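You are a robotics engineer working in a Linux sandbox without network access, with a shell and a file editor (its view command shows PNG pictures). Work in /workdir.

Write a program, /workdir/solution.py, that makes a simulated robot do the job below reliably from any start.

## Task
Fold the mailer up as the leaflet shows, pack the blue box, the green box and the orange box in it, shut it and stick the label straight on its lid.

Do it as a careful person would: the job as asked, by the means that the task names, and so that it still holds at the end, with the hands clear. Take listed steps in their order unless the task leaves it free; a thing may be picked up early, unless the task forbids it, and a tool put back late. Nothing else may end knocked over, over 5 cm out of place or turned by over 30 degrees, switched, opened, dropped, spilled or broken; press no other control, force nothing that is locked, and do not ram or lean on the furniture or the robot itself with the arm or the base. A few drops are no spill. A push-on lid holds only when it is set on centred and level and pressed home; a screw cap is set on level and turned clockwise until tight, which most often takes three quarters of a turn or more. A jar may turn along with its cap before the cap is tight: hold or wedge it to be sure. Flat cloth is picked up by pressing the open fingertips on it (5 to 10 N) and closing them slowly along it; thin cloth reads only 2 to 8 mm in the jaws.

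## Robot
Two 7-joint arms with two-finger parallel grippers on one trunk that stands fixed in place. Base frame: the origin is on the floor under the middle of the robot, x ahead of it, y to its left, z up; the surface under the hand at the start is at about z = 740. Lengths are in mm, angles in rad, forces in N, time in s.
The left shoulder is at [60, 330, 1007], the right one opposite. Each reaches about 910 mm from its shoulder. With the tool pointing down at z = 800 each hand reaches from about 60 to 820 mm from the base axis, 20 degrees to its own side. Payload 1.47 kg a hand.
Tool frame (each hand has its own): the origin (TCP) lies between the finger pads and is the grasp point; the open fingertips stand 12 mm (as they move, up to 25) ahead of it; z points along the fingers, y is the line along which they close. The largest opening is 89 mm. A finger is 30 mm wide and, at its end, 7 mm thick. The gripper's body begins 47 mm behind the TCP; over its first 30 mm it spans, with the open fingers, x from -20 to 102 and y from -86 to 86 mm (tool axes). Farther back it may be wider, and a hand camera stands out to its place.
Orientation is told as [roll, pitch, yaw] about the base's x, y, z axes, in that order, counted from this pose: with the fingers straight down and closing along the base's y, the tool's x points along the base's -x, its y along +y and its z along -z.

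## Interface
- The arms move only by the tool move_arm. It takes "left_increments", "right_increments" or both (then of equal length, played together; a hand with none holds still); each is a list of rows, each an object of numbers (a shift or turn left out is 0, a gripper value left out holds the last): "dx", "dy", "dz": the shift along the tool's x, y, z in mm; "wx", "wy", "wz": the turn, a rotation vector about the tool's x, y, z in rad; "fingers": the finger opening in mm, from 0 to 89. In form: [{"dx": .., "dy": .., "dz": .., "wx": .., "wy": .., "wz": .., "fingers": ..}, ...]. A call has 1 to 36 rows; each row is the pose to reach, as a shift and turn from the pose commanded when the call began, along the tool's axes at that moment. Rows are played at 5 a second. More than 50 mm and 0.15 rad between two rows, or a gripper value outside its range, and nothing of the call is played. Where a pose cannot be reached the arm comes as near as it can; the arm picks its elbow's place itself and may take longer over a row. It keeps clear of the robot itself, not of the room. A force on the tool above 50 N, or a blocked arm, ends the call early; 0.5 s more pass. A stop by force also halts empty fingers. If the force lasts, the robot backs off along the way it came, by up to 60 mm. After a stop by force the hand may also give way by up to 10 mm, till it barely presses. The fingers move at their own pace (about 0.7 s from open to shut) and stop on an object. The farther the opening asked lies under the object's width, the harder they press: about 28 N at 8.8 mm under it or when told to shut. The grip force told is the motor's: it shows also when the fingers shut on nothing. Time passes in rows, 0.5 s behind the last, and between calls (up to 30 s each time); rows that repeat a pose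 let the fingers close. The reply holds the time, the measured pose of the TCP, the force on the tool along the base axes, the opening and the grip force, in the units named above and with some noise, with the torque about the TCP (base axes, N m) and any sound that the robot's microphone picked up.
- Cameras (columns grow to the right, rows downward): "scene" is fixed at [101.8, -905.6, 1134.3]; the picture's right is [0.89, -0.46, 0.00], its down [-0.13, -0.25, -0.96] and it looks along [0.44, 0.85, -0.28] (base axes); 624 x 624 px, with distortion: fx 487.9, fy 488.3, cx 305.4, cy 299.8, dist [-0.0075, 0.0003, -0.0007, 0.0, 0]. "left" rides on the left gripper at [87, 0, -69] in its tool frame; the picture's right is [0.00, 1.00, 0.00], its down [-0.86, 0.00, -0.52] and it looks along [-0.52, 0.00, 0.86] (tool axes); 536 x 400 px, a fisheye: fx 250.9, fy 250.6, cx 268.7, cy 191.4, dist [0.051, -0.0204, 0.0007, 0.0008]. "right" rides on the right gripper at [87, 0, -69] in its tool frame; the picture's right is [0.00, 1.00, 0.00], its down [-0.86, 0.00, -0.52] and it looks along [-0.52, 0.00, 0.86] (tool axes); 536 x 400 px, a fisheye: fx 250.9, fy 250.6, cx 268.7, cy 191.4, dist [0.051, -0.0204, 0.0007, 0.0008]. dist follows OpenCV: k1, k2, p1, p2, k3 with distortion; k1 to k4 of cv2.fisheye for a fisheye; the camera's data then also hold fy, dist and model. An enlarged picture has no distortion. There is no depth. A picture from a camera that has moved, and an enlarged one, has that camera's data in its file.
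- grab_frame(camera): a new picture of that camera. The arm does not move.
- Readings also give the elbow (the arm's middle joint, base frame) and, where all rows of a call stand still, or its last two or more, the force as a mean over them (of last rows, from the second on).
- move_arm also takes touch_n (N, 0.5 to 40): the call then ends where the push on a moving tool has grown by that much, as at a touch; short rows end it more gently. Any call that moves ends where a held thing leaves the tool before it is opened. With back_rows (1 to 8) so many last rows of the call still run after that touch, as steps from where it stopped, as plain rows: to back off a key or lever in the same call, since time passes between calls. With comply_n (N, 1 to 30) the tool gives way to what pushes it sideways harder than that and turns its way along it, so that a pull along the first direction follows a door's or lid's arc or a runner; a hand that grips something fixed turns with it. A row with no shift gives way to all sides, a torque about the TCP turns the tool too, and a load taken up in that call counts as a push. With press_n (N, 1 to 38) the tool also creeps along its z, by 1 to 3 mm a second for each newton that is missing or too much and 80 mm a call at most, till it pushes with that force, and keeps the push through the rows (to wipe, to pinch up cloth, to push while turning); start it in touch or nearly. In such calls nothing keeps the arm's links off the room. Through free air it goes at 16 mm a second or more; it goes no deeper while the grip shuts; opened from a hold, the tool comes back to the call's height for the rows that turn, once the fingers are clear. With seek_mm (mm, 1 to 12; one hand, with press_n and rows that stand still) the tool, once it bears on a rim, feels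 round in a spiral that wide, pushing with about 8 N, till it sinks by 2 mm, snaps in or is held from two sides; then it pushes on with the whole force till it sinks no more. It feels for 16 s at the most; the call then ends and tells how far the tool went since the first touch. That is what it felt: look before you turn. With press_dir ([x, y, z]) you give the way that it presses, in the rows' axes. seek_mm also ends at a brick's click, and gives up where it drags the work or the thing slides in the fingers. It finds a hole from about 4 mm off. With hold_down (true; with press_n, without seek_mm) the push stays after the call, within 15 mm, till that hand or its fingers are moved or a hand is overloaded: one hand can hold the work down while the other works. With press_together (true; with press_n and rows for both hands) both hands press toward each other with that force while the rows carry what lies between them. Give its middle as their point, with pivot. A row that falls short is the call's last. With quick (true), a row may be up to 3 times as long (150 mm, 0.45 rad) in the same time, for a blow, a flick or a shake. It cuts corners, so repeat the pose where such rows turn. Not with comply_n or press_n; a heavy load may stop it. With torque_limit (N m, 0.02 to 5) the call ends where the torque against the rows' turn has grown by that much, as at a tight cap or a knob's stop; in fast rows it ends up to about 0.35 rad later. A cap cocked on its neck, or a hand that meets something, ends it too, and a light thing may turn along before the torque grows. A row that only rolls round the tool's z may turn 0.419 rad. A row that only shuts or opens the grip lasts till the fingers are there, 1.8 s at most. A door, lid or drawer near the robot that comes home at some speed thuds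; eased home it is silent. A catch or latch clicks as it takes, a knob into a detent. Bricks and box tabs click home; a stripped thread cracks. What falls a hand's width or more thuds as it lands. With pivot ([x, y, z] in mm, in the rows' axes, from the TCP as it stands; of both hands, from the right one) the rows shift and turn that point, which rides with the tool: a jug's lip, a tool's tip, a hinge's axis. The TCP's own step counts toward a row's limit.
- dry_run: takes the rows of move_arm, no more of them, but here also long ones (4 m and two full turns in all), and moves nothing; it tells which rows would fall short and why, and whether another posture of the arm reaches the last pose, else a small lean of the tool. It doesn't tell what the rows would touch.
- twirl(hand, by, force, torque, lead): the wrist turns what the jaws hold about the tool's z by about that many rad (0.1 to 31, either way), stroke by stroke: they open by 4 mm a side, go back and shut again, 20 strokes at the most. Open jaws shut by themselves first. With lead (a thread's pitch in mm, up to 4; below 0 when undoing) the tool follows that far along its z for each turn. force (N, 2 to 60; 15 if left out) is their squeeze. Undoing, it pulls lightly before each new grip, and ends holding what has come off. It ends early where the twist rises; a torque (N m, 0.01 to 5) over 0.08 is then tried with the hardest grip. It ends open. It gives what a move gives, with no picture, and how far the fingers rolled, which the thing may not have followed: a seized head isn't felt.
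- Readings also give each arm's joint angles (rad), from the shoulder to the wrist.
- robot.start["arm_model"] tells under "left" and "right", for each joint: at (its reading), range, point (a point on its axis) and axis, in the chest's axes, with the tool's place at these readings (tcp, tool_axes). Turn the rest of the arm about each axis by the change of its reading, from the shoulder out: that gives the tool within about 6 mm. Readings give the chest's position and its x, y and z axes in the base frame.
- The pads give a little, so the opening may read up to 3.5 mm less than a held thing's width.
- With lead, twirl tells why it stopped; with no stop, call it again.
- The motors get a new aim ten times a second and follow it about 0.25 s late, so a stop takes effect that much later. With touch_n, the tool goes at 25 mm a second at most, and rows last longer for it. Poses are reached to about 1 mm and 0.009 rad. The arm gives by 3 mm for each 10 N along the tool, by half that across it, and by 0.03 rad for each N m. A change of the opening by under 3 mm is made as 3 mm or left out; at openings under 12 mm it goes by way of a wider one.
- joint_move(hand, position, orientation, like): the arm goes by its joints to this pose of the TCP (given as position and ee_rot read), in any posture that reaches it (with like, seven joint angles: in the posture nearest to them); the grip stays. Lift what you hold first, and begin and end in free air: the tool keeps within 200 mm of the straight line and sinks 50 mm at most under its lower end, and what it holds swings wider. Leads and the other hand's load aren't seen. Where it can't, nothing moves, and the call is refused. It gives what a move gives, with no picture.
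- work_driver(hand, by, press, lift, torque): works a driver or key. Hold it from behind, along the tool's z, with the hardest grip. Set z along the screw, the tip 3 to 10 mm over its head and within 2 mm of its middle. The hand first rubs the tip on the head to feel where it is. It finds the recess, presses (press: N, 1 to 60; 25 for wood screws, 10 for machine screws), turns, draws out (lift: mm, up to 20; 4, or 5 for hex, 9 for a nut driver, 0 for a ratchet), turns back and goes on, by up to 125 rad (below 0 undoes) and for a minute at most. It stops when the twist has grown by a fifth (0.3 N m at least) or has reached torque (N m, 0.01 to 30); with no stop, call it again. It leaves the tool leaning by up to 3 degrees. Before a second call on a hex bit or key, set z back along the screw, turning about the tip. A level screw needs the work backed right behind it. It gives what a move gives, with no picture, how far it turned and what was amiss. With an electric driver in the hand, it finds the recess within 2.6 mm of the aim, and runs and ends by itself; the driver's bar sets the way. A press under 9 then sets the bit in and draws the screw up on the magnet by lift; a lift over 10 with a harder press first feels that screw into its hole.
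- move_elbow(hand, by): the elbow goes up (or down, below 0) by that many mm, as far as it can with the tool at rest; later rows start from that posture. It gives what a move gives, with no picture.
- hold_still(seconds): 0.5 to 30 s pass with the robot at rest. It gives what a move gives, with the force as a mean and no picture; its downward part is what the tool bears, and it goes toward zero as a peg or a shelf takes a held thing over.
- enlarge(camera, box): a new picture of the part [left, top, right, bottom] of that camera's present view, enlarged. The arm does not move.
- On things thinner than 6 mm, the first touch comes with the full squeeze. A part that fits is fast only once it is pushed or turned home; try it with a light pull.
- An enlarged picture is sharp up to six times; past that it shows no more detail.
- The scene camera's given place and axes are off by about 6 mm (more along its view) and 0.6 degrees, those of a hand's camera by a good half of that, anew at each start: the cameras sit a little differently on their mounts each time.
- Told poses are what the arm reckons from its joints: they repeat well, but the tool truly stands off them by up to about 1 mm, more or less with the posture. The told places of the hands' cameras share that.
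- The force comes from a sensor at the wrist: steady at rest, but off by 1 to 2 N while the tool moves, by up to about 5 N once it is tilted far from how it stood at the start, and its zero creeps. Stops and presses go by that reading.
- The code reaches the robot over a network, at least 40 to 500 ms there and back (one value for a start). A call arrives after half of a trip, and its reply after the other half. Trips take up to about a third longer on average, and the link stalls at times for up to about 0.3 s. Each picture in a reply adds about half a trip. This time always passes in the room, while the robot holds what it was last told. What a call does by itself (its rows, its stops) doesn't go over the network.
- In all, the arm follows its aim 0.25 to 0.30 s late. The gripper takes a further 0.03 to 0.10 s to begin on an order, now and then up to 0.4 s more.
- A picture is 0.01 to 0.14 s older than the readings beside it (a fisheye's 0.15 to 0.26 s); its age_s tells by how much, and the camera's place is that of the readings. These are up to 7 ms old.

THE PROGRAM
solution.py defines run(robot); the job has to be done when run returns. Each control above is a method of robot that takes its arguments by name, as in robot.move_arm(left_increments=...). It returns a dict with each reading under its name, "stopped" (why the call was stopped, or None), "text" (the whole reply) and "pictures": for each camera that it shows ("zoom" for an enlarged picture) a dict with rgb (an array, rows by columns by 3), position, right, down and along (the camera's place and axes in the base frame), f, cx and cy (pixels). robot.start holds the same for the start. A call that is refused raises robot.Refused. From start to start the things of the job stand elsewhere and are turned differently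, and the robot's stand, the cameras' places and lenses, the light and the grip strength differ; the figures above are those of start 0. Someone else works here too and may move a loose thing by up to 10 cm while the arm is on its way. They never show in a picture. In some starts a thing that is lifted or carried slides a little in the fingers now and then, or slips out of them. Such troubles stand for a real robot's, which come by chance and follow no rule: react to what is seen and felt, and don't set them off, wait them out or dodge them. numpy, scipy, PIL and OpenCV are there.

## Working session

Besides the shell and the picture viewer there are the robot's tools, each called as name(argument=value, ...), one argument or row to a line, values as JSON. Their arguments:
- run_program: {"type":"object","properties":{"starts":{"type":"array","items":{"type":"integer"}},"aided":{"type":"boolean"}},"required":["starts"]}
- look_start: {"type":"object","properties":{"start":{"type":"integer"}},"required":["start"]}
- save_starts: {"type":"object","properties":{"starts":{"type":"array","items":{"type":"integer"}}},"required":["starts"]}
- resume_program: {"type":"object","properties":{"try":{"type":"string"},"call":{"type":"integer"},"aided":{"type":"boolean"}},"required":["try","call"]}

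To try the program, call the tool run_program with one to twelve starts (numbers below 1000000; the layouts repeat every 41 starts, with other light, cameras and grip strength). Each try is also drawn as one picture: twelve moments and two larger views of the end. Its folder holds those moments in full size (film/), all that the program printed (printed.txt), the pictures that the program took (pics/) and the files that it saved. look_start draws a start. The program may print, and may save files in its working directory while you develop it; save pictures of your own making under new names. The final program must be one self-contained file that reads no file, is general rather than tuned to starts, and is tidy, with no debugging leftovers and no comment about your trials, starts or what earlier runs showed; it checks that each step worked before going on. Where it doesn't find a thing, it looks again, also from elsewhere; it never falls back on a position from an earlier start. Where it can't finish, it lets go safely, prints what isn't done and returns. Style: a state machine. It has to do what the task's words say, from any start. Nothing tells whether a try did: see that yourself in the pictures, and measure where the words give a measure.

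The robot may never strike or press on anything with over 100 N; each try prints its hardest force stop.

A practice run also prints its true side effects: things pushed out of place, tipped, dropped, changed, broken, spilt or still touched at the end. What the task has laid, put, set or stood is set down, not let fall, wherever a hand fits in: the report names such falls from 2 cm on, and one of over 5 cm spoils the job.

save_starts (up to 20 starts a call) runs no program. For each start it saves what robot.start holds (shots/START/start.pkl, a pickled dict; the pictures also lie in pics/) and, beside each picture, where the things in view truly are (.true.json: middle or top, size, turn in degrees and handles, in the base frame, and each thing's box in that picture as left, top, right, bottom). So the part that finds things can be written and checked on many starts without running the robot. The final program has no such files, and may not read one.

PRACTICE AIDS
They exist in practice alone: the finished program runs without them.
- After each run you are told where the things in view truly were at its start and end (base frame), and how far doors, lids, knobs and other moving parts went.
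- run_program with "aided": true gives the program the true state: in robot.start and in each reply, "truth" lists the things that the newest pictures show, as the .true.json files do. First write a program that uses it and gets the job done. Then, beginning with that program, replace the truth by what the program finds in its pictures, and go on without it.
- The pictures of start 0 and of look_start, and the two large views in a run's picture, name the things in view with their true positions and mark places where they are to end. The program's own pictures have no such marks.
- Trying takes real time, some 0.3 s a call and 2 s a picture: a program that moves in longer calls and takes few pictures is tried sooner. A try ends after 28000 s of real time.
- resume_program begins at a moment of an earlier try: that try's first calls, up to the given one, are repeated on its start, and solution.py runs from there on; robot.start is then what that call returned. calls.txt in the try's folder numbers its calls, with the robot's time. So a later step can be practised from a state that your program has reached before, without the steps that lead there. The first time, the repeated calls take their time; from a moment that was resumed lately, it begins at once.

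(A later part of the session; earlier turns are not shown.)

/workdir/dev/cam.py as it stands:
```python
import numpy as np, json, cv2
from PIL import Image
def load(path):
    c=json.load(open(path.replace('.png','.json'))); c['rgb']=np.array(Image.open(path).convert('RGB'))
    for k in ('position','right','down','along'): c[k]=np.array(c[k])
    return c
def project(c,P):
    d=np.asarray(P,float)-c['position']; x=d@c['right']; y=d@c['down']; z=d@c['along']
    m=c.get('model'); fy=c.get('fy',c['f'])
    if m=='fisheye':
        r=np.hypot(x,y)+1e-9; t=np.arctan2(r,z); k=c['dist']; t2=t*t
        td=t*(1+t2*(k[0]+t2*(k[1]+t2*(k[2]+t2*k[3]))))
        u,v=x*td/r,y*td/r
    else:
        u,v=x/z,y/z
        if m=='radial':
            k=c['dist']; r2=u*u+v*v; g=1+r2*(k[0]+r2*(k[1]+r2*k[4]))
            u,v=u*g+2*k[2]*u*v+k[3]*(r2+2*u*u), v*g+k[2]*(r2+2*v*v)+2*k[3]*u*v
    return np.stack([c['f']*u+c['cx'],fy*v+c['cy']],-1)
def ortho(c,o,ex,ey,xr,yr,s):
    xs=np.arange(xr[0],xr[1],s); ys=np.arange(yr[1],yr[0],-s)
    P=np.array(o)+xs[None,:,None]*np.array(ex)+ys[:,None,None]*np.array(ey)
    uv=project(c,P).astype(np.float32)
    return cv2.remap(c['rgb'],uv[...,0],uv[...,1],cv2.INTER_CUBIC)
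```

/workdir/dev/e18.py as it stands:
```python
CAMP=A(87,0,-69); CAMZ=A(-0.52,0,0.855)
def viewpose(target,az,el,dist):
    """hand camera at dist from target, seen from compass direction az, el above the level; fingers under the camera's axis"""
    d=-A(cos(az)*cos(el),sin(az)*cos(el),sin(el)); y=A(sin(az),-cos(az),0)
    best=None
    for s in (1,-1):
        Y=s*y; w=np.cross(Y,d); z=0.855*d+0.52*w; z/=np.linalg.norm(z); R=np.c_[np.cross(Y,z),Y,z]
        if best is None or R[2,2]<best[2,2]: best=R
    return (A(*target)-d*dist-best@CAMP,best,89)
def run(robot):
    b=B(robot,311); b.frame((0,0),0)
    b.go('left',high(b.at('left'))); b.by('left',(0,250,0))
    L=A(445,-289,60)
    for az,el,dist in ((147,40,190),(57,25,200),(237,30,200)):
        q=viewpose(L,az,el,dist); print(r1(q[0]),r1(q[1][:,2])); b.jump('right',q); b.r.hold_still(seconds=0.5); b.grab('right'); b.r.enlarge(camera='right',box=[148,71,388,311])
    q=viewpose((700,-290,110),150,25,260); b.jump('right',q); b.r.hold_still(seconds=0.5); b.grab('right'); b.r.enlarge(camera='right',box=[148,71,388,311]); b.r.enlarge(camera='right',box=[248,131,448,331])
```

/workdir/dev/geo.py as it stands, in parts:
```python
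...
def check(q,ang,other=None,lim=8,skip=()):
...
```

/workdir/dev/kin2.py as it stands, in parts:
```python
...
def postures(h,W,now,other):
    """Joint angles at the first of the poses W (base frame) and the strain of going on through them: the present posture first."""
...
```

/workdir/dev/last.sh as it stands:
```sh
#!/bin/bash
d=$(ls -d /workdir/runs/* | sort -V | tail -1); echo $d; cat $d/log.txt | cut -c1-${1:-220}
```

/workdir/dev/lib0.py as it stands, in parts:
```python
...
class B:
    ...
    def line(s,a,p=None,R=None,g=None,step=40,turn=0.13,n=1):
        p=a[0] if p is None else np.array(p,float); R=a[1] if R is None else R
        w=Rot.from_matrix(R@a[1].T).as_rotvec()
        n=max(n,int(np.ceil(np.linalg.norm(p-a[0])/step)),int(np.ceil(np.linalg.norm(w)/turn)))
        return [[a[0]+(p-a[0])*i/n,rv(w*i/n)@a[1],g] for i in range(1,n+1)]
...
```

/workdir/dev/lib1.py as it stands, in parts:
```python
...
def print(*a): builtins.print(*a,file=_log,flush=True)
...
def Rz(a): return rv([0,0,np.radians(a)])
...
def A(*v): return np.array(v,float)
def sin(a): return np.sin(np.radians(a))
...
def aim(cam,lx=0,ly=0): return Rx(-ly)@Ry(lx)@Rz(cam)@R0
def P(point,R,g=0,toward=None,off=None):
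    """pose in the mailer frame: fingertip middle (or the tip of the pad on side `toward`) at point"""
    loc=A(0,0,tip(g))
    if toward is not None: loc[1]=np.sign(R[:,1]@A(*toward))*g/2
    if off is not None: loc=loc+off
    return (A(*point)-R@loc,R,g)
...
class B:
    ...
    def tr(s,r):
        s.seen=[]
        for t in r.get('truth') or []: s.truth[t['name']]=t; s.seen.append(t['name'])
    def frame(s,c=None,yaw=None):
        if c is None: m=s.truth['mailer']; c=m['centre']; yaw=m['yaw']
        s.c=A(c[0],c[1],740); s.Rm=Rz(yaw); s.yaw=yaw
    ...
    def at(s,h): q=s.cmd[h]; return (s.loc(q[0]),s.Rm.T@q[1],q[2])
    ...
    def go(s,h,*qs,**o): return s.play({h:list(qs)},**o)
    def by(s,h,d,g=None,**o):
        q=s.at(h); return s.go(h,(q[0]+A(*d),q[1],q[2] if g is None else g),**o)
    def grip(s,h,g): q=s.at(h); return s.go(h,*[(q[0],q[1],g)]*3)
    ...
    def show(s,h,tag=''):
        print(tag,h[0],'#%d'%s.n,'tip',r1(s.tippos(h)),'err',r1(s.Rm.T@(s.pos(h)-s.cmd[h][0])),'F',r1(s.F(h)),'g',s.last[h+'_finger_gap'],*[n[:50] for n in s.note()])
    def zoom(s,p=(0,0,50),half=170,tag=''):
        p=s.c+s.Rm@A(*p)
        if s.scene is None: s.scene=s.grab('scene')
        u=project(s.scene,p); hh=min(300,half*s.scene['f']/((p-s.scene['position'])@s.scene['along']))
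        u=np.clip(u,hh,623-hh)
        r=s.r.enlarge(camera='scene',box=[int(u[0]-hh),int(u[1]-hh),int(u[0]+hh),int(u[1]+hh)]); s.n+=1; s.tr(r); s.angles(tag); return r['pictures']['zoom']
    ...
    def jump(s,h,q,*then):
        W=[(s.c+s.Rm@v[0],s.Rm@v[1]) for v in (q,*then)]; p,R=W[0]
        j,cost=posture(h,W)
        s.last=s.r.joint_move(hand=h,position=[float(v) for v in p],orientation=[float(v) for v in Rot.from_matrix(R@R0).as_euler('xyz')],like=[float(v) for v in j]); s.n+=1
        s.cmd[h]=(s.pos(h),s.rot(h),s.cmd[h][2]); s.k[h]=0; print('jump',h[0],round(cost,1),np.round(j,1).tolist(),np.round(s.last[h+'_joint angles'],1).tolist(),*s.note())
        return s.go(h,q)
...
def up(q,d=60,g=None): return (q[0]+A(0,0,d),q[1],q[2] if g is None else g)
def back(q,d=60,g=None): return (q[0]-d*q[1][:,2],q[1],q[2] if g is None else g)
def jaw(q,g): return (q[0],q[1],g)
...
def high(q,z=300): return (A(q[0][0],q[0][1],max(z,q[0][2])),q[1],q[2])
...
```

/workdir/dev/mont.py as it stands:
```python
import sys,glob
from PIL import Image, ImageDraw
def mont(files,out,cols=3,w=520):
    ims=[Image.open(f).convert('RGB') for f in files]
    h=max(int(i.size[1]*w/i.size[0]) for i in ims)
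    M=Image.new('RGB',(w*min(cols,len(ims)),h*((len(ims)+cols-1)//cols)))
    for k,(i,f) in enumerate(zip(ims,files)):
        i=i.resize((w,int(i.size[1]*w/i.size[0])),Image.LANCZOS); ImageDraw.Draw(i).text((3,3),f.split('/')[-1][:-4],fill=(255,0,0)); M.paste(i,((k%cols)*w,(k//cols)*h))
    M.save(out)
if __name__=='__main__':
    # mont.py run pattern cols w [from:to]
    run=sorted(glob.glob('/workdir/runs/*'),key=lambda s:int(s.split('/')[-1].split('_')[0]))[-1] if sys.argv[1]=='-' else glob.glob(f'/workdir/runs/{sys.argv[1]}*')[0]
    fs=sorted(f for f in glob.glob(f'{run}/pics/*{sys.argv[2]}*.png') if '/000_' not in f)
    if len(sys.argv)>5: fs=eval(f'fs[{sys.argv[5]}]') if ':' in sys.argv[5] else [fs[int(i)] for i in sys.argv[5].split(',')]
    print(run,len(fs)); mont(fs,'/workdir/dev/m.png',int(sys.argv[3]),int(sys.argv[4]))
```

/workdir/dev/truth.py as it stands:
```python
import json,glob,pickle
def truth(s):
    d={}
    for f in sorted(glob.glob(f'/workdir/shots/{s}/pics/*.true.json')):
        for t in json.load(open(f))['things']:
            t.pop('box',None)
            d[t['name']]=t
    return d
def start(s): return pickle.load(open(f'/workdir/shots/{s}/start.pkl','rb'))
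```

View /workdir/dev/m.png

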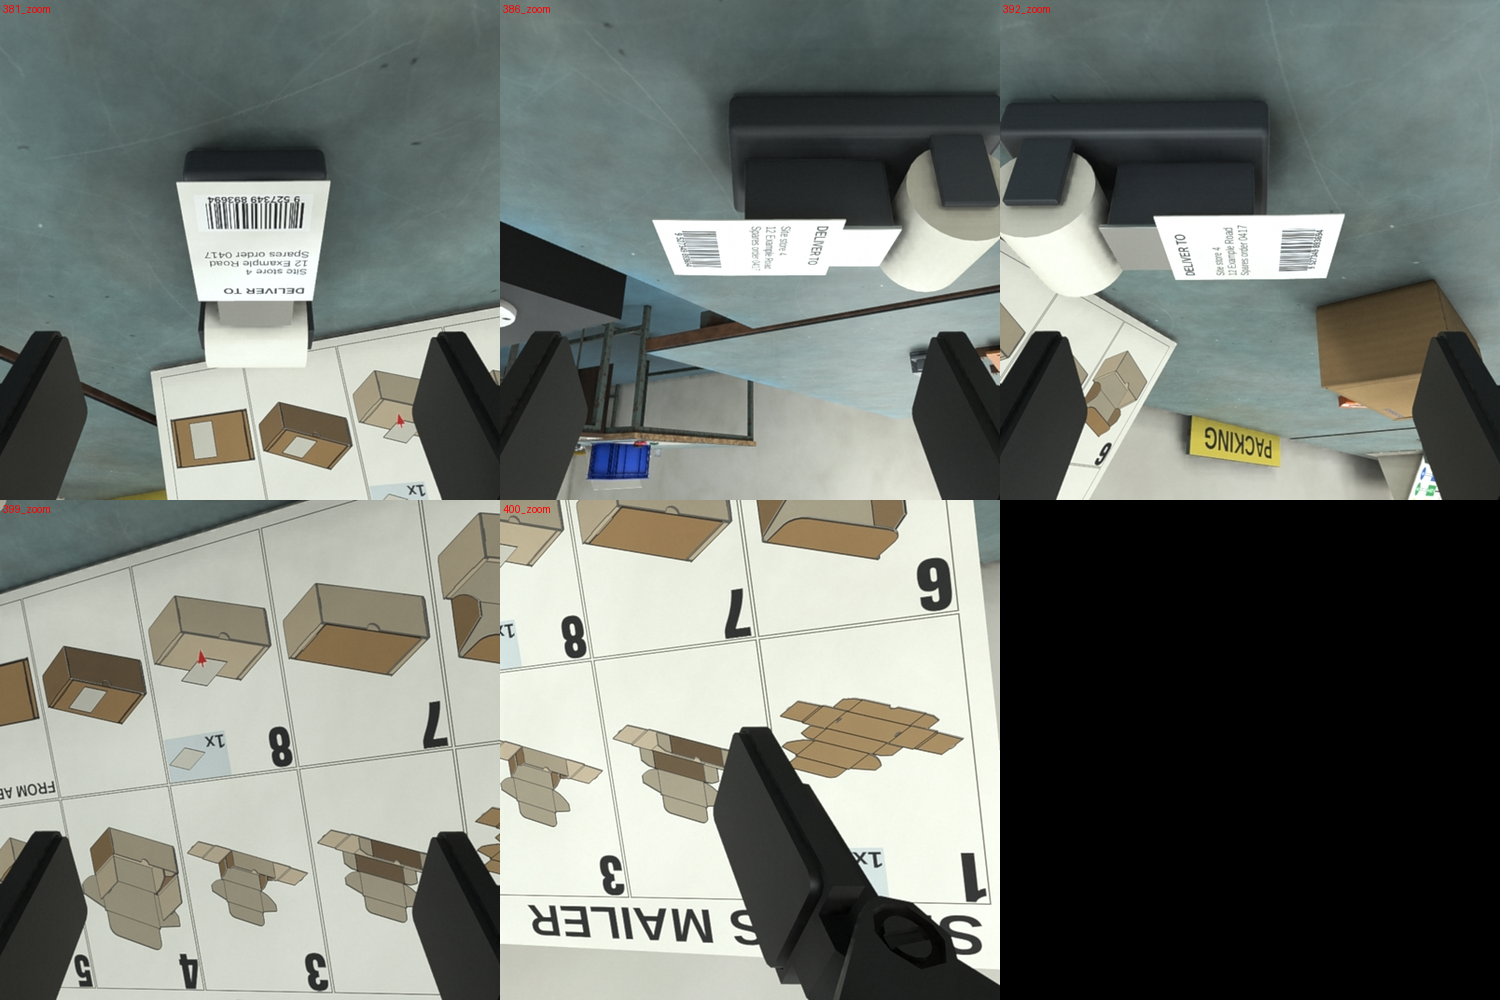

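```bash
cd /workdir; python3 - <<'EOF'
s=open('dev/e18.py').read()
open('dev/s7.py','w').write(s[:s.index('def run')]+'''
def lab(b,tag=''):
    t=b.truth.get('label'); print('   label',tag,'label' in b.seen,{k:v for k,v in t.items() if k not in('box','name')})
def peek(b,h,tag='',box=(148,71,388,311)):
    r=b.r.enlarge(camera=h,box=list(box)); b.n+=1; b.tr(r); lab(b,tag)
''')
EOF
cat > dev/e19.py <<'EOF'
def run(robot):
    b=B(robot,311); b.frame((0,0),0)
    b.go('left',high(b.at('left'))); b.by('left',(0,250,0))
    b.frame((445,-289),-123)
    pin=lambda y,z,g,be=20,x=0:P((x,y,z),aim(180,0,be-90),g)
    b.jump('right',pin(-75,80,16),pin(-26,60,16)); b.go('right',pin(-55,62,16),pin(-26,60,16)); b.zoom((0,0,60),90)
    b.grip('right',0); b.show('right','pinch'); b.zoom((0,0,60),90); lab(b)
    b.go('right',pin(-27,68,0),step=2); b.show('right','8'); b.zoom((0,0,60),90); lab(b)
    b.go('right',pin(-28,80,0),step=3); b.show('right','20'); b.zoom((0,0,60),90); lab(b)
    b.go('right',pin(-32,110,0),step=5); b.show('right','50'); b.zoom((0,0,90),90); lab(b)
    b.go('right',pin(-50,150,0),step=15); b.show('right','90'); b.zoom((0,-20,140),90); lab(b)
    b.frame((456,10),-90)
    b.go('right',pin(-26,150,0,20,20),step=20); b.zoom((20,0,130),90); lab(b)
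    q=viewpose((20,0,90),150,25,210); b.jump('left',q); peek(b,'left')
EOF
cat dev/lib1.py dev/kin2.py dev/s[2-7].py dev/e19.py > solution.py
```

```text
(no output)
```

resume_program(
  try="053_start4",
  call=311,
  aided=true,
)

```text
start 4: the program ran to its end; ended at 549 s after 22 calls; force stops 0; side effects: sp label is still touched; picture: runs/055_start4/film.png
truly, at the start (base frame, mm): mailer middle [456.0, 66.0, 741.0], turned -86.0 degrees; blue box middle [428.0, 402.0, 748.0], turned -52.0 degrees; mailer inside top [460.0, 66.0, 743.0], turned -86.0 degrees; green box middle [547.0, 429.0, 748.0], turned 31.0 degrees; orange box middle [612.0, 286.0, 748.0], turned -41.0 degrees; label middle [445.0, -289.0, 800.0], turned -123.0 degrees; mailer right outer wall middle [464.0, -63.0, 741.0], turned to -0.0 degrees (shut 90.0, open 0.0); mailer right wall top middle [467.0, -102.0, 741.0], turned to -0.0 degrees (shut 90.0, open 0.0); mailer right front ear middle [378.0, -53.0, 741.0], turned to -0.0 degrees (shut 90.0, open 0.0); mailer right back ear middle [549.0, -41.0, 741.0], turned to 0.0 degrees (shut 90.0, open 0.0); mailer right inner wall middle [470.0, -140.0, 741.0], turned to -0.0 degrees (shut 90.0, open 0.0); mailer front wall middle [369.0, 60.0, 741.0], turned to 0.0 degrees (shut 90.0, open 0.0); mailer back wall middle [542.0, 72.0, 741.0], turned to -0.0 degrees (shut 90.0, open 0.0); mailer right lid wing middle [634.0, -30.0, 741.0], turned to 0.0 degrees (shut 90.0, open 0.0); mailer lid middle [628.0, 77.0, 741.0], turned to -0.0 degrees (shut 90.0, open 0.0); mailer left front ear middle [363.0, 172.0, 741.0], turned to -0.0 degrees (shut 90.0, open 0.0)
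truly, at the end (base frame, mm): mailer middle [456.0, 10.0, 741.0], turned -90.0 degrees; blue box middle [428.0, 402.0, 748.0], turned -52.0 degrees; green box middle [547.0, 429.0, 748.0], turned 31.0 degrees; orange box middle [612.0, 286.0, 748.0], turned -41.0 degrees; label middle [454.0, -10.0, 879.0], turned -90.0 degrees; mailer lid middle [456.0, 10.0, 810.0], turned to 91.5 degrees (shut 90.0, open 0.0); mailer left wall top middle [456.0, 100.0, 812.0], turned to 92.2 degrees (shut 90.0, open 0.0); mailer right wall top middle [455.0, -80.0, 813.0], turned to 82.7 degrees (shut 90.0, open 0.0); mailer front wall middle [404.0, 10.0, 777.0], turned to 89.3 degrees (shut 90.0, open 0.0); mailer tuck flap middle [407.0, 10.0, 776.0], turned to 88.1 degrees (shut 90.0, open 0.0); mailer left lid wing middle [458.0, 90.0, 784.0], turned to 92.9 degrees (shut 90.0, open 0.0); mailer right lid wing middle [458.0, -70.0, 784.0], turned to 94.5 degrees (shut 90.0, open 0.0); mailer back wall middle [506.0, 10.0, 777.0], turned to 91.1 degrees (shut 90.0, open 0.0); mailer right front ear middle [426.0, -80.0, 776.0], turned to 89.5 degrees (shut 90.0, open 0.0); mailer left inner wall middle [456.0, 96.0, 778.0], turned to 87.2 degrees (shut 90.0, open 0.0); mailer right inner wall middle [455.0, -77.0, 779.0], turned to 96.6 degrees (shut 90.0, open 0.0)
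truly, parts that move: mailer right outer wall turns from 90 (shut) to 0 (open) degrees: -0 at the start, -0 to 89.7 on the way, 89.7 at the end; mailer right wall top turns from 90 (shut) to 0 (open) degrees: -0 at the start, -0 to 82.7 on the way, 82.7 at the end; mailer right front ear turns from 90 (shut) to 0 (open) degrees: -0 at the start, -0 to 89.5 on the way, 89.5 at the end; mailer right back ear turns from 90 (shut) to 0 (open) degrees: 0 at the start, 0 to 0 on the way, 0 at the end; mailer right inner wall turns from 90 (shut) to 0 (open) degrees: -0 at the start, -0 to 96.6 on the way, 96.6 at the end; mailer front wall turns from 90 (shut) to 0 (open) degrees: 0 at the start, 0 to 89.3 on the way, 89.3 at the end; mailer back wall turns from 90 (shut) to 0 (open) degrees: -0 at the start, -0 to 91.1 on the way, 91.1 at the end; mailer right lid wing turns from 90 (shut) to 0 (open) degrees: 0 at the start, 0 to 94.5 on the way, 94.5 at the end
```

```bash
cd /workdir; dev/last.sh | grep -v '@'; python3 dev/mont.py - zoom 4 330
```

```text
/workdir/runs/055_start4
fly r 1.5 1.5 rows [1.3, 0.1, -0.3, 2.8, -1.5, 1.2, -1.8]
pinch r #319 tip [0.1, -25.3, 64.0] err [0.0, 1.2, 3.5] F [-0.3, 0.3, 12.4] g 0.4
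   label  True {'centre': [446.0, -289.0, 804.0], 'size': [56.0, 76.0, 0.0], 'yaw': -123.0, 'tilt': 0, 'foot_top_z': [800.0, 809.0]}
8 r #321 tip [0.3, -27.1, 68.1] err [0.2, -0.1, 0.1] F [-1.5, 0.5, 1.3] g 0.4
   label  True {'centre': [444.0, -288.0, 806.0], 'size': [56.0, 76.0, 0.0], 'yaw': -122.0, 'tilt': 8, 'foot_top_z': [800.0, 813.0]}
20 r #323 tip [0.5, -27.6, 80.7] err [0.3, 0.3, 0.7] F [-1.4, 0.7, 1.4] g 0.4
   label  True {'centre': [443.0, -287.0, 813.0], 'size': [56.0, 76.0, 0.0], 'yaw': -123.0, 'tilt': 19, 'foot_top_z': [800.0, 825.0]}
50 r #325 tip [0.3, -32.0, 110.1] err [0.2, -0.0, 0.1] F [-1.7, 0.9, 1.2] g 0.4
   label  True {'centre': [438.0, -284.0, 840.0], 'size': [56.0, 76.0, 0.0], 'yaw': -123.0, 'tilt': 24, 'foot_top_z': [825.0, 855.0]}
90 r #327 tip [0.2, -49.8, 150.4] err [0.1, 0.1, 0.4] F [-1.6, 0.2, 1.2] g 0.4
   label  True {'centre': [423.0, -274.0, 880.0], 'size': [56.0, 76.0, 0.0], 'yaw': -123.0, 'tilt': 25, 'foot_top_z': [864.0, 895.0]}
   label  True {'centre': [454.0, -9.0, 879.0], 'size': [56.0, 76.0, 0.0], 'yaw': -90.0, 'tilt': 25, 'foot_top_z': [863.0, 894.0]}
fly l 1.7 0.0 [0.2, 0.2, 0.1, 1.7, 0.6, 1.4, 1.2] [0.2, 0.3, 0.1, 1.9, 0.6, 1.2, 1.1]
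   label  True {'centre': [454.0, -10.0, 879.0], 'size': [56.0, 76.0, 0.0], 'yaw': -90.0, 'tilt': 25, 'foot_top_z': [864.0, 895.0]}
/workdir/runs/055_start4 8
```

View /workdir/dev/m.png

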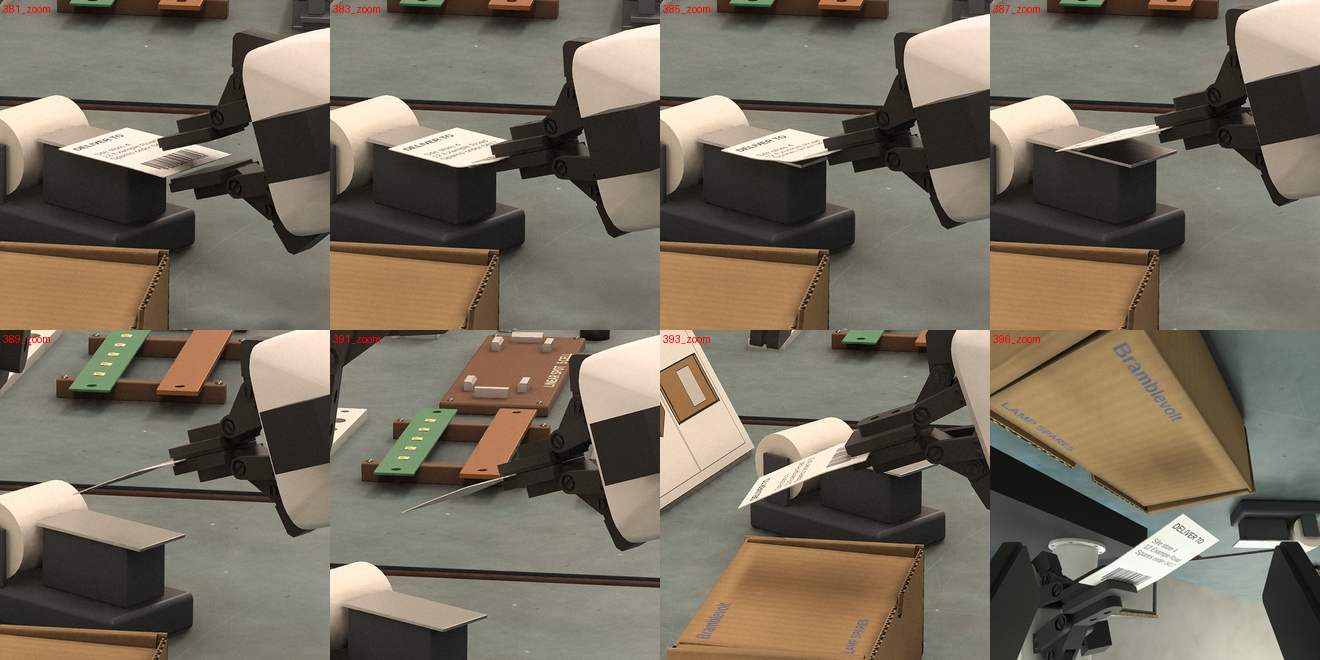

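```bash
cd /workdir; tail -3 runs/055_start4/calls.txt | cut -c1-150; cd dev; python3 - <<'EOF'
from cam import *
from geo import Rz,A
out=[]
for n in (381,389):
    c=load(f'/workdir/runs/055_start4/pics/{n}_zoom.png'); R=Rz(-123)
    im=ortho(c,(445,-289,800),R[:,0],R[:,1],(-50,50),(-50,70),0.25).copy()
    for v in range(-50,71,10): cv2.line(im,(0,int((70-v)*4)),(12 if v else 40,int((70-v)*4)),(255,0,0),1)
    out.append(im)
Image.fromarray(np.hstack(out)).save('o.png')
EOF
cd ..; cat > dev/e20.py <<'EOF'
def run(robot):
    b=B(robot,333); b.frame((456,10),-90); b.cmd['right']=jaw(b.cmd['right'],0); b.truth['label']={}
    pin=lambda y,z,g,be=20,x=20:P((x,y,z),aim(180,0,be-90),g)
    b.go('right',pin(-20,106,0),step=15); peek(b,'left',106)
    b.go('right',pin(-20,100,0),pin(-22,94,0),step=3); b.show('right'); peek(b,'left',94)
    b.go('right',pin(-24,88,0),pin(-25,83,0),step=3); b.show('right'); peek(b,'left',83); b.zoom((20,0,80),80)
    dab=lambda x,y,z:P((x,y,z),aim(0,-10,5),0)
    b.jump('left',dab(20,18,100)); b.go('left',dab(20,18,76),dab(20,18,69),step=3); b.show('left'); b.zoom((20,0,80),80); lab(b)
    b.grip('right',10); b.show('right'); b.zoom((20,0,80),80); lab(b)
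    b.go('right',pin(-34,85,10),step=3); b.show('right'); b.zoom((20,0,80),80); lab(b)
    b.go('right',pin(-50,88,10),step=3); b.show('right'); b.zoom((20,0,80),80); lab(b)
    b.go('right',pin(-80,110,10)); b.go('right',pin(-60,200,10,45,150)); b.zoom((20,0,80),80); lab(b)
    b.go('left',dab(20,-28,68),step=5); b.show('left'); b.go('left',dab(20,-28,110)); b.zoom((20,0,80),80); lab(b)
    q=viewpose((20,0,72),150,25,190); b.jump('left',q); peek(b,'left')
EOF
cat dev/lib1.py dev/kin2.py dev/s[2-7].py dev/e20.py > solution.py
```

```text
331 547.3 s joint_move
332 548.9 s move_arm
333 549.0 s enlarge
```

resume_program(
  try="055_start4",
  call=333,
  aided=true,
)

```text
start 4: the program ran to its end; ended at 578 s after 27 calls; force stops 0; side effects: none; picture: runs/056_start4/film.png
truly, at the start (base frame, mm): mailer middle [456.0, 66.0, 741.0], turned -86.0 degrees; blue box middle [428.0, 402.0, 748.0], turned -52.0 degrees; mailer inside top [460.0, 66.0, 743.0], turned -86.0 degrees; green box middle [547.0, 429.0, 748.0], turned 31.0 degrees; orange box middle [612.0, 286.0, 748.0], turned -41.0 degrees; label middle [445.0, -289.0, 800.0], turned -123.0 degrees; mailer right outer wall middle [464.0, -63.0, 741.0], turned to -0.0 degrees (shut 90.0, open 0.0); mailer right wall top middle [467.0, -102.0, 741.0], turned to -0.0 degrees (shut 90.0, open 0.0); mailer right front ear middle [378.0, -53.0, 741.0], turned to -0.0 degrees (shut 90.0, open 0.0); mailer right back ear middle [549.0, -41.0, 741.0], turned to 0.0 degrees (shut 90.0, open 0.0); mailer right inner wall middle [470.0, -140.0, 741.0], turned to -0.0 degrees (shut 90.0, open 0.0); mailer front wall middle [369.0, 60.0, 741.0], turned to 0.0 degrees (shut 90.0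, open 0.0); mailer back wall middle [542.0, 72.0, 741.0], turned to -0.0 degrees (shut 90.0, open 0.0); mailer right lid wing middle [634.0, -30.0, 741.0], turned to 0.0 degrees (shut 90.0, open 0.0); mailer lid middle [628.0, 77.0, 741.0], turned to -0.0 degrees (shut 90.0, open 0.0); mailer left front ear middle [363.0, 172.0, 741.0], turned to -0.0 degrees (shut 90.0, open 0.0)
truly, at the end (base frame, mm): mailer middle [456.0, 10.0, 741.0], turned -90.0 degrees; blue box middle [428.0, 402.0, 748.0], turned -52.0 degrees; green box middle [547.0, 429.0, 748.0], turned 31.0 degrees; orange box middle [612.0, 286.0, 748.0], turned -41.0 degrees; label middle [456.0, -8.0, 812.0], turned -90.0 degrees; mailer lid middle [456.0, 10.0, 810.0], turned to 91.5 degrees (shut 90.0, open 0.0); mailer left wall top middle [456.0, 100.0, 812.0], turned to 92.1 degrees (shut 90.0, open 0.0); mailer back wall middle [507.0, 10.0, 777.0], turned to 91.1 degrees (shut 90.0, open 0.0); mailer left lid wing middle [458.0, 90.0, 784.0], turned to 92.9 degrees (shut 90.0, open 0.0); mailer left inner wall middle [456.0, 96.0, 778.0], turned to 87.3 degrees (shut 90.0, open 0.0); mailer left outer wall middle [456.0, 103.0, 777.0], turned to 89.6 degrees (shut 90.0, open 0.0); mailer tuck flap middle [407.0, 10.0, 776.0], turned to 88.1 degrees (shut 90.0, open 0.0); mailer front wall middle [404.0, 10.0, 777.0], turned to 89.3 degrees (shut 90.0, open 0.0); mailer right wall top middle [456.0, -81.0, 813.0], turned to 82.6 degrees (shut 90.0, open 0.0); mailer right lid wing middle [458.0, -70.0, 784.0], turned to 94.5 degrees (shut 90.0, open 0.0); mailer right inner wall middle [456.0, -77.0, 779.0], turned to 96.7 degrees (shut 90.0, open 0.0)
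truly, parts that move: mailer right outer wall turns from 90 (shut) to 0 (open) degrees: -0 at the start, -0 to 89.7 on the way, 89.7 at the end; mailer right wall top turns from 90 (shut) to 0 (open) degrees: -0 at the start, -0 to 82.7 on the way, 82.6 at the end; mailer right front ear turns from 90 (shut) to 0 (open) degrees: -0 at the start, -0 to 89.5 on the way, 89.5 at the end; mailer right back ear turns from 90 (shut) to 0 (open) degrees: 0 at the start, 0 to 0 on the way, 0 at the end; mailer right inner wall turns from 90 (shut) to 0 (open) degrees: -0 at the start, -0 to 96.7 on the way, 96.7 at the end; mailer front wall turns from 90 (shut) to 0 (open) degrees: 0 at the start, 0 to 89.3 on the way, 89.3 at the end; mailer back wall turns from 90 (shut) to 0 (open) degrees: -0 at the start, -0 to 91.1 on the way, 91.1 at the end; mailer right lid wing turns from 90 (shut) to 0 (open) degrees: 0 at the start, 0 to 94.5 on the way, 94.5 at the end
```

```bash
cd /workdir; dev/last.sh | grep -v '@'; python3 dev/mont.py - zoom 4 330
```

```text
/workdir/runs/056_start4
   label 106 True {'centre': [459.0, -8.0, 835.0], 'size': [56.0, 76.0, 0.0], 'yaw': -90.0, 'tilt': 26, 'foot_top_z': [819.0, 851.0]}
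 r #336 tip [19.4, -22.8, 93.8] err [-0.6, -0.8, -0.1] F [0.0, 1.0, 1.4] g 0.4
   label 94 True {'centre': [458.0, -8.0, 826.0], 'size': [56.0, 76.0, 0.0], 'yaw': -90.0, 'tilt': 19, 'foot_top_z': [813.0, 839.0]}
 r #338 tip [20.1, -24.9, 82.9] err [0.1, 0.1, 0.0] F [0.1, 1.0, 1.4] g 0.4
   label 83 True {'centre': [457.0, -9.0, 821.0], 'size': [56.0, 76.0, 0.0], 'yaw': -90.0, 'tilt': 9, 'foot_top_z': [813.0, 828.0]}
fly l 0.0 0.0 rows [0.5, 0.3, 0.2, 2.0, 0.2, 0.8, 2.1]
 l #344 tip [20.2, 18.6, 75.5] err [0.3, 0.5, 6.5] F [-2.0, -4.8, 10.9] g 0.0
   label  True {'centre': [457.0, -8.0, 820.0], 'size': [56.0, 76.0, 0.0], 'yaw': -90.0, 'tilt': 15, 'foot_top_z': [812.0, 828.0]}
 r #346 tip [18.9, -24.9, 84.0] err [-1.1, -0.4, 1.3] F [-1.4, 0.9, 3.4] g 9.5
   label  True {'centre': [456.0, -8.0, 819.0], 'size': [56.0, 76.0, 0.0], 'yaw': -90.0, 'tilt': 10, 'foot_top_z': [812.0, 825.0]}
 r #348 tip [19.4, -33.7, 85.3] err [-0.6, 0.4, 0.4] F [-0.1, 2.5, 2.3] g 9.5
   label  True {'centre': [456.0, -8.0, 817.0], 'size': [56.0, 76.0, 0.0], 'yaw': -90.0, 'tilt': 9, 'foot_top_z': [812.0, 823.0]}
 r #350 tip [19.3, -50.4, 88.6] err [-0.7, -0.3, 0.7] F [-0.1, 1.0, 1.3] g 9.9
   label  True {'centre': [456.0, -8.0, 816.0], 'size': [56.0, 76.0, 0.0], 'yaw': -90.0, 'tilt': 8, 'foot_top_z': [812.0, 819.0]}
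   label  True {'centre': [456.0, -8.0, 815.0], 'size': [56.0, 76.0, 0.0], 'yaw': -90.0, 'tilt': 7, 'foot_top_z': [812.0, 819.0]}
 l #355 tip [20.3, -22.4, 73.6] err [0.2, 5.2, 5.6] F [0.9, 2.9, 9.0] g 0.0
   label  True {'centre': [456.0, -8.0, 812.0], 'size': [56.0, 76.0, 0.0], 'yaw': -90.0, 'tilt': 3, 'foot_top_z': [810.0, 814.0]}
fly l 0.0 0.0 rows [0.3, 0.3, 0.1, 2.0, 0.6, 1.1, 1.0]
   label  True {'centre': [456.0, -8.0, 812.0], 'size': [56.0, 76.0, 0.0], 'yaw': -90.0, 'tilt': 3, 'foot_top_z': [810.0, 814.0]}
/workdir/runs/056_start4 12
```

View /workdir/dev/m.png

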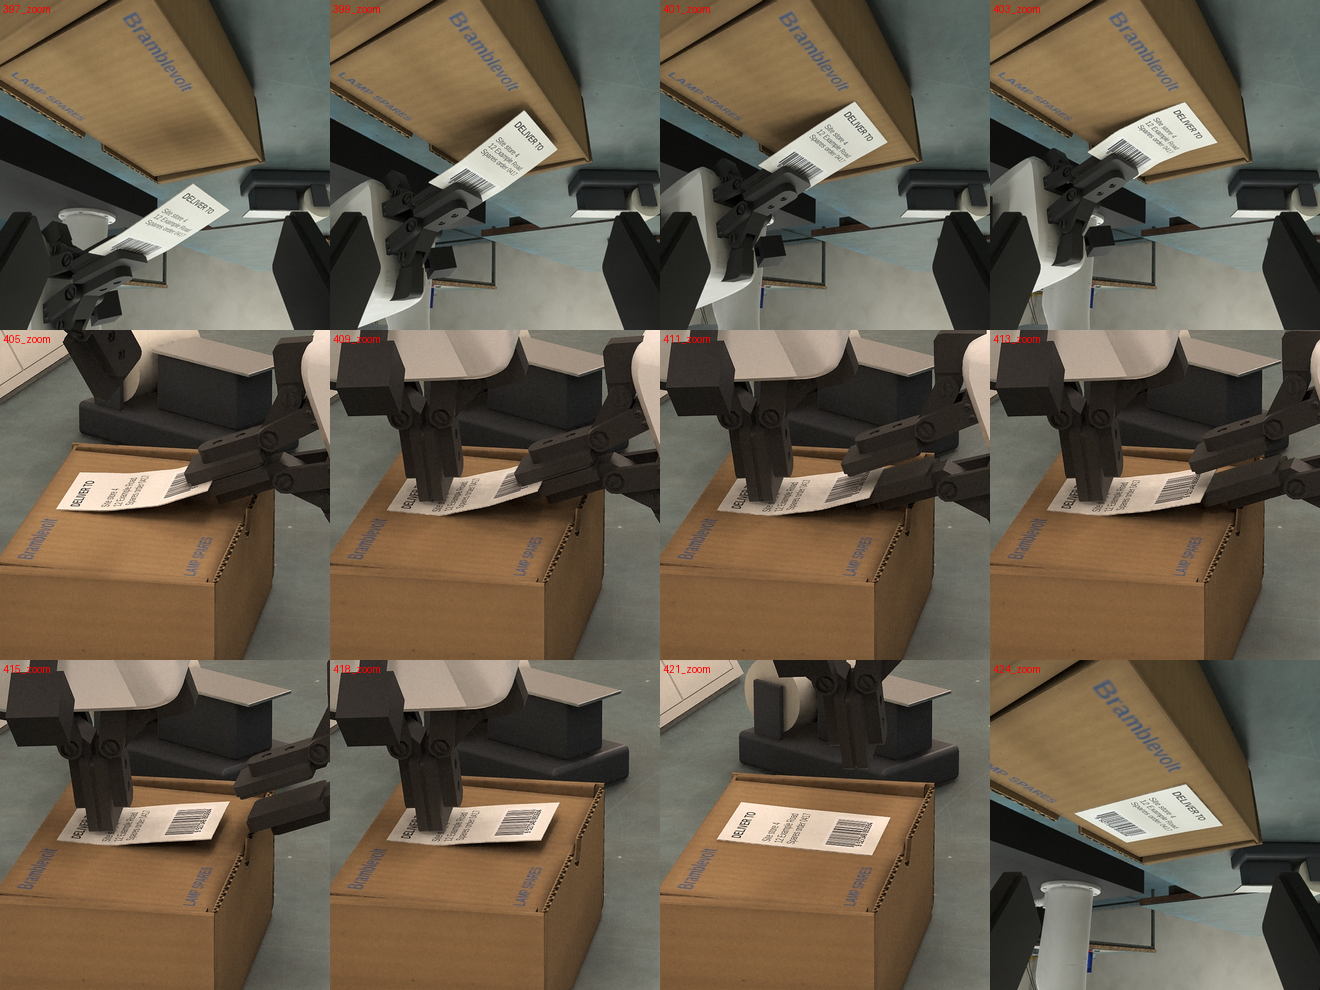

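View /workdir/dev/o.png

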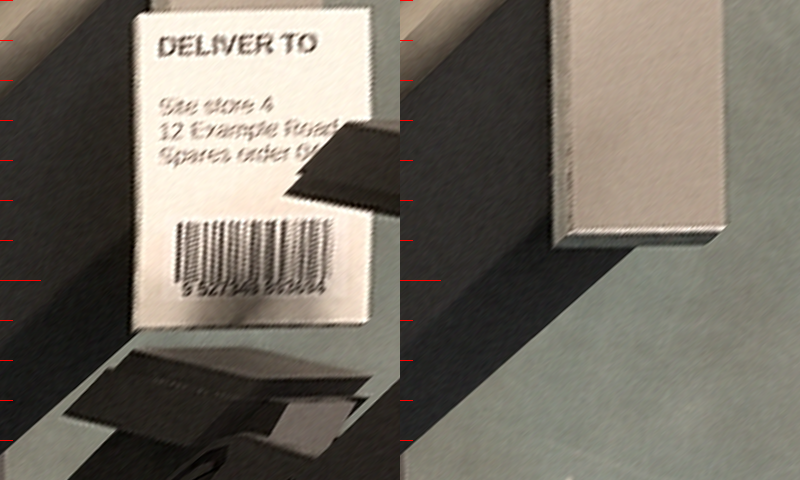

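```bash
cd /workdir
cd dev; cat > t8.py <<'EOF'
from geo import *
from truth import *
exec(open('kin2.py').read())
home=[0.2,0.0,0,2.0,0,1.1,0]; park=[-1.2,-0.2,0,2,0,1,0]
for s in range(40):
    t=truth(s)
    if 'label' not in t: print(s,'no label'); continue
    L=t['label']; c=A(*L['centre'][:2],740); Rm=Rz(L['yaw']); out=[]
    for be,ps in ((20,0),(35,0),(50,0),(20,30),(20,-30),(20,60),(20,-60)):
        best=(99,)
        for h in ('right','left'):
            for cam in (0,180):
                R=Rz(ps)@aim(cam,0,be-90); q=P((0,-26,64),R,16); qs=[up(back(q,50),50),back(q,30),q,up(q,60)]
                J,cost=postures(h,[(c+Rm@q[0],Rm@q[1]) for q in qs],home,park); best=min(best,(round(cost[1:].min(),1),h[0],cam))
        out.append('%d/%d:%.1f%s'%(be,ps,best[0],best[1]))
        if best[0]<2.5 and ps==0: break
    print(s,L['centre'][:2],L['yaw'],*out)
EOF
python3 t8.py
```

```text
0 [330.0, -302.0] -73.0 20/0:23.9l 35/0:17.3l 50/0:12.0l 20/30:3.1r 20/-30:9.9l 20/60:0.0r 20/-60:0.5l
1 [446.0, -440.0] -70.0 20/0:1.0r
2 [483.0, -234.0] -122.0 20/0:0.2r
3 [566.0, -365.0] -68.0 20/0:0.5r
4 [445.0, -289.0] -123.0 20/0:0.4l
5 [476.0, -427.0] -60.0 20/0:0.2r
6 [359.0, -365.0] -116.0 20/0:7.2l 35/0:7.3l 50/0:5.2l 20/30:16.3l 20/-30:0.7l 20/60:4.3r 20/-60:0.0r
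7 [525.0, -218.0] -110.0 20/0:0.3l
8 [493.0, -439.0] -75.0 20/0:0.8r
9 [600.0, -429.0] -125.0 20/0:0.6r
10 [436.0, -304.0] -122.0 20/0:0.3l
11 [434.0, -390.0] -90.0 20/0:21.0l 35/0:12.9r 50/0:1.3r
12 [474.0, -331.0] -63.0 20/0:0.9r
13 [464.0, -349.0] -117.0 20/0:0.1l
14 [384.0, -440.0] -90.0 20/0:13.7r 35/0:10.5r 50/0:2.1r
15 [540.0, -253.0] -108.0 20/0:0.2l
16 [487.0, -250.0] -91.0 20/0:2.6l 35/0:0.0l
17 [445.0, -469.0] -99.0 20/0:12.1r 35/0:4.8r 50/0:1.0r
18 [550.0, -299.0] -101.0 20/0:0.1l
19 [458.0, -471.0] -103.0 20/0:13.7r 35/0:4.5r 50/0:0.7r
20 [606.0, -277.0] -129.0 20/0:0.2r
21 [290.0, -414.0] -105.0 20/0:14.3l 35/0:16.5l 50/0:15.8l 20/30:7.8r 20/-30:6.5l 20/60:0.5r 20/-60:1.9l
22 [486.0, -436.0] -90.0 20/0:3.6r 35/0:2.0r
23 [650.0, -397.0] -65.0 20/0:0.3r
24 [268.0, -373.0] -120.0 20/0:6.6l 35/0:9.4l 50/0:11.4l 20/30:12.0l 20/-30:0.7l 20/60:9.1r 20/-60:0.0r
25 [550.0, -260.0] -87.0 20/0:0.2l
26 [380.0, -357.0] -92.0 20/0:17.3l 35/0:14.5l 50/0:7.8l 20/30:4.3r 20/-30:3.0l 20/60:0.0r 20/-60:0.3r
27 [254.0, -280.0] -107.0 20/0:0.7l
28 [484.0, -440.0] -90.0 20/0:3.7r 35/0:1.8r
29 [365.0, -305.0] -93.0 20/0:14.5l 35/0:14.0l 50/0:9.0l 20/30:16.6r 20/-30:0.2l 20/60:1.5r 20/-60:0.0r
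30 [384.0, -340.0] -90.0 20/0:17.4l 35/0:14.3l 50/0:7.5l 20/30:3.4r 20/-30:2.2l 20/60:0.0r 20/-60:0.1r
31 [268.0, -369.0] -72.0 20/0:13.6r 35/0:13.8r 50/0:13.7r 20/30:1.3r 20/-30:11.4l 20/60:0.0r 20/-60:4.3l
32 [412.0, -359.0] -93.0 20/0:14.5l 35/0:10.8l 50/0:3.9l 20/30:1.6r 20/-30:0.6l 20/60:0.0r 20/-60:0.0r
33 [368.0, -401.0] -115.0 20/0:11.5l 35/0:10.8l 50/0:6.5l 20/30:22.2r 20/-30:0.7l 20/60:1.6r 20/-60:0.0r
34 [390.0, -419.0] -123.0 20/0:6.5l 35/0:5.5l 50/0:1.6l
35 [617.0, -434.0] -63.0 20/0:0.2r
36 [520.0, -445.0] -108.0 20/0:6.4r 35/0:2.3r
37 [567.0, -165.0] -94.0 20/0:0.1l
38 [422.0, -353.0] -124.0 20/0:0.3l
39 [528.0, -329.0] -76.0 20/0:2.2r
```

```bash
cd /workdir/dev; cat > t9.py <<'EOF'
from geo import *
ang={'fw':90,'bw':90}
for n in 'rl': ang.update({n+'fe':90,n+'be':90,n+'ow':90,n+'wt':90,n+'iw':90})
for cam in (90,):
  for lean in (0,8,15,22):
    for x in (30,40,46,52,58):
        q=P((x,4,9+20*sin(lean)),aim(cam,-lean,0),46)
        print(cam,lean,x,check(q,ang,lim=6,skip=('base',)))
EOF
python3 t9.py
```

```text
90 0 30 ['wrist/lid 4', 'box/lid 0', 'wrist/tf 4', 'kn/row 0', 'kn/rwt 0', 'kn/riw 0']
90 0 40 ['wrist/lid 4', 'box/lid 0', 'wrist/tf 4', 'kn/rfe 4', 'kn/rbe 1', 'kn/row 0', 'kn/rwt 0', 'body/rwt 5', 'kn/riw 0']
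90 0 46 ['wrist/lid 4', 'box/lid 0', 'wrist/tf 4', 'kn/rfe 1', 'kn/rbe 0', 'kn/row 0', 'kn/rwt 0', 'body/rwt 5', 'f-/riw 4', 'kn/riw 0']
90 0 52 ['wrist/lid 4', 'box/lid 0', 'wrist/tf 4', 'f-/rfe 2', 'kn/rfe 0', 'f-/rbe 2', 'kn/rbe 0', 'f-/row 5', 'kn/row 0', 'kn/rwt 0', 'body/rwt 5', 'f-/riw 0', 'kn/riw 0']
90 0 58 ['wrist/lid 4', 'box/lid 0', 'wrist/tf 4', 'f-/rfe 0', 'kn/rfe 0', 'f-/rbe 0', 'kn/rbe 0', 'f-/row 0', 'kn/row 0', 'kn/rwt 0', 'body/rwt 5', 'f-/riw 0', 'kn/riw 0']
90 8 30 ['wrist/lid 4', 'box/lid 0', 'wrist/tf 4']
90 8 40 ['wrist/lid 4', 'box/lid 0', 'wrist/tf 4', 'kn/rwt 2', 'kn/riw 2']
90 8 46 ['wrist/lid 4', 'box/lid 0', 'wrist/tf 4', 'kn/row 3', 'kn/rwt 0', 'f-/riw 6', 'kn/riw 0']
90 8 52 ['wrist/lid 4', 'box/lid 0', 'wrist/tf 4', 'f-/rfe 3', 'kn/rfe 5', 'f-/rbe 3', 'kn/rbe 3', 'kn/row 0', 'kn/rwt 0', 'f-/riw 0', 'kn/riw 0']
90 8 58 ['wrist/lid 4', 'box/lid 0', 'wrist/tf 4', 'f-/rfe 0', 'kn/rfe 1', 'f-/rbe 0', 'kn/rbe 0', 'f-/row 0', 'kn/row 0', 'kn/rwt 0', 'f-/riw 0', 'kn/riw 0']
90 15 30 ['wrist/lid 4', 'box/lid 0', 'wrist/tf 4']
90 15 40 ['wrist/lid 4', 'box/lid 0', 'wrist/tf 4']
90 15 46 ['wrist/lid 4', 'box/lid 0', 'wrist/tf 4']
90 15 52 ['wrist/lid 4', 'box/lid 0', 'wrist/tf 4', 'f-/rfe 4', 'f-/rbe 4', 'kn/rwt 2', 'f-/riw 1', 'kn/riw 3']
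90 15 58 ['wrist/lid 4', 'box/lid 0', 'wrist/tf 4', 'f-/rfe 0', 'f-/rbe 0', 'f-/row 2', 'kn/row 3', 'kn/rwt 0', 'f-/riw 0', 'kn/riw 0']
90 22 30 ['wrist/lid 4', 'box/lid 0', 'wrist/tf 4', 'f+/table 6']
90 22 40 ['wrist/lid 4', 'box/lid 0', 'wrist/tf 4', 'f+/table 6']
90 22 46 ['wrist/lid 4', 'box/lid 0', 'wrist/tf 4', 'f+/table 6']
90 22 52 ['wrist/lid 4', 'box/lid 0', 'wrist/tf 4', 'f-/riw 3', 'f+/table 6']
90 22 58 ['wrist/lid 4', 'box/lid 0', 'wrist/tf 4', 'f-/rfe 0', 'f-/rbe 0', 'f-/row 4', 'f-/riw 0', 'kn/riw 5', 'f+/table 6']
```

```bash
cd /workdir/dev; python3 - <<'EOF'
from cam import *
from truth import *
ims=[]
for s in (0,1,3,5,7,8,9,10,13,17,21,37):
    out=None
    cs=[load(f'/workdir/shots/{s}/pics/000_{h}.png') for h in ('left','right')]
    o=[ortho(c,(0,0,740),(0,-1,0),(1,0,0),(-750,750),(100,1100),4) for c in cs]
    out=o[0].copy(); out[:,out.shape[1]//2-10:]=o[1][:,out.shape[1]//2-10:]
    out=np.ascontiguousarray(out); cv2.putText(out,str(s),(5,15),0,0.5,(255,0,0),1); ims.append(out)
Image.fromarray(np.vstack([np.hstack(ims[i:i+4]) for i in range(0,12,4)])).save('o.png')
for s in range(40):
    t=truth(s); print(s,[ (k,t[k].get('centre'),t[k].get('size'),t[k].get('yaw')) for k in t if not k.startswith(('mailer','label')) and 'box' not in k or 'leaflet' in k]) if s<14 else None
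EOF
```

```text
0 []
1 []
2 []
3 []
4 []
5 []
6 []
7 []
8 []
9 []
10 []
11 []
12 []
13 []
```

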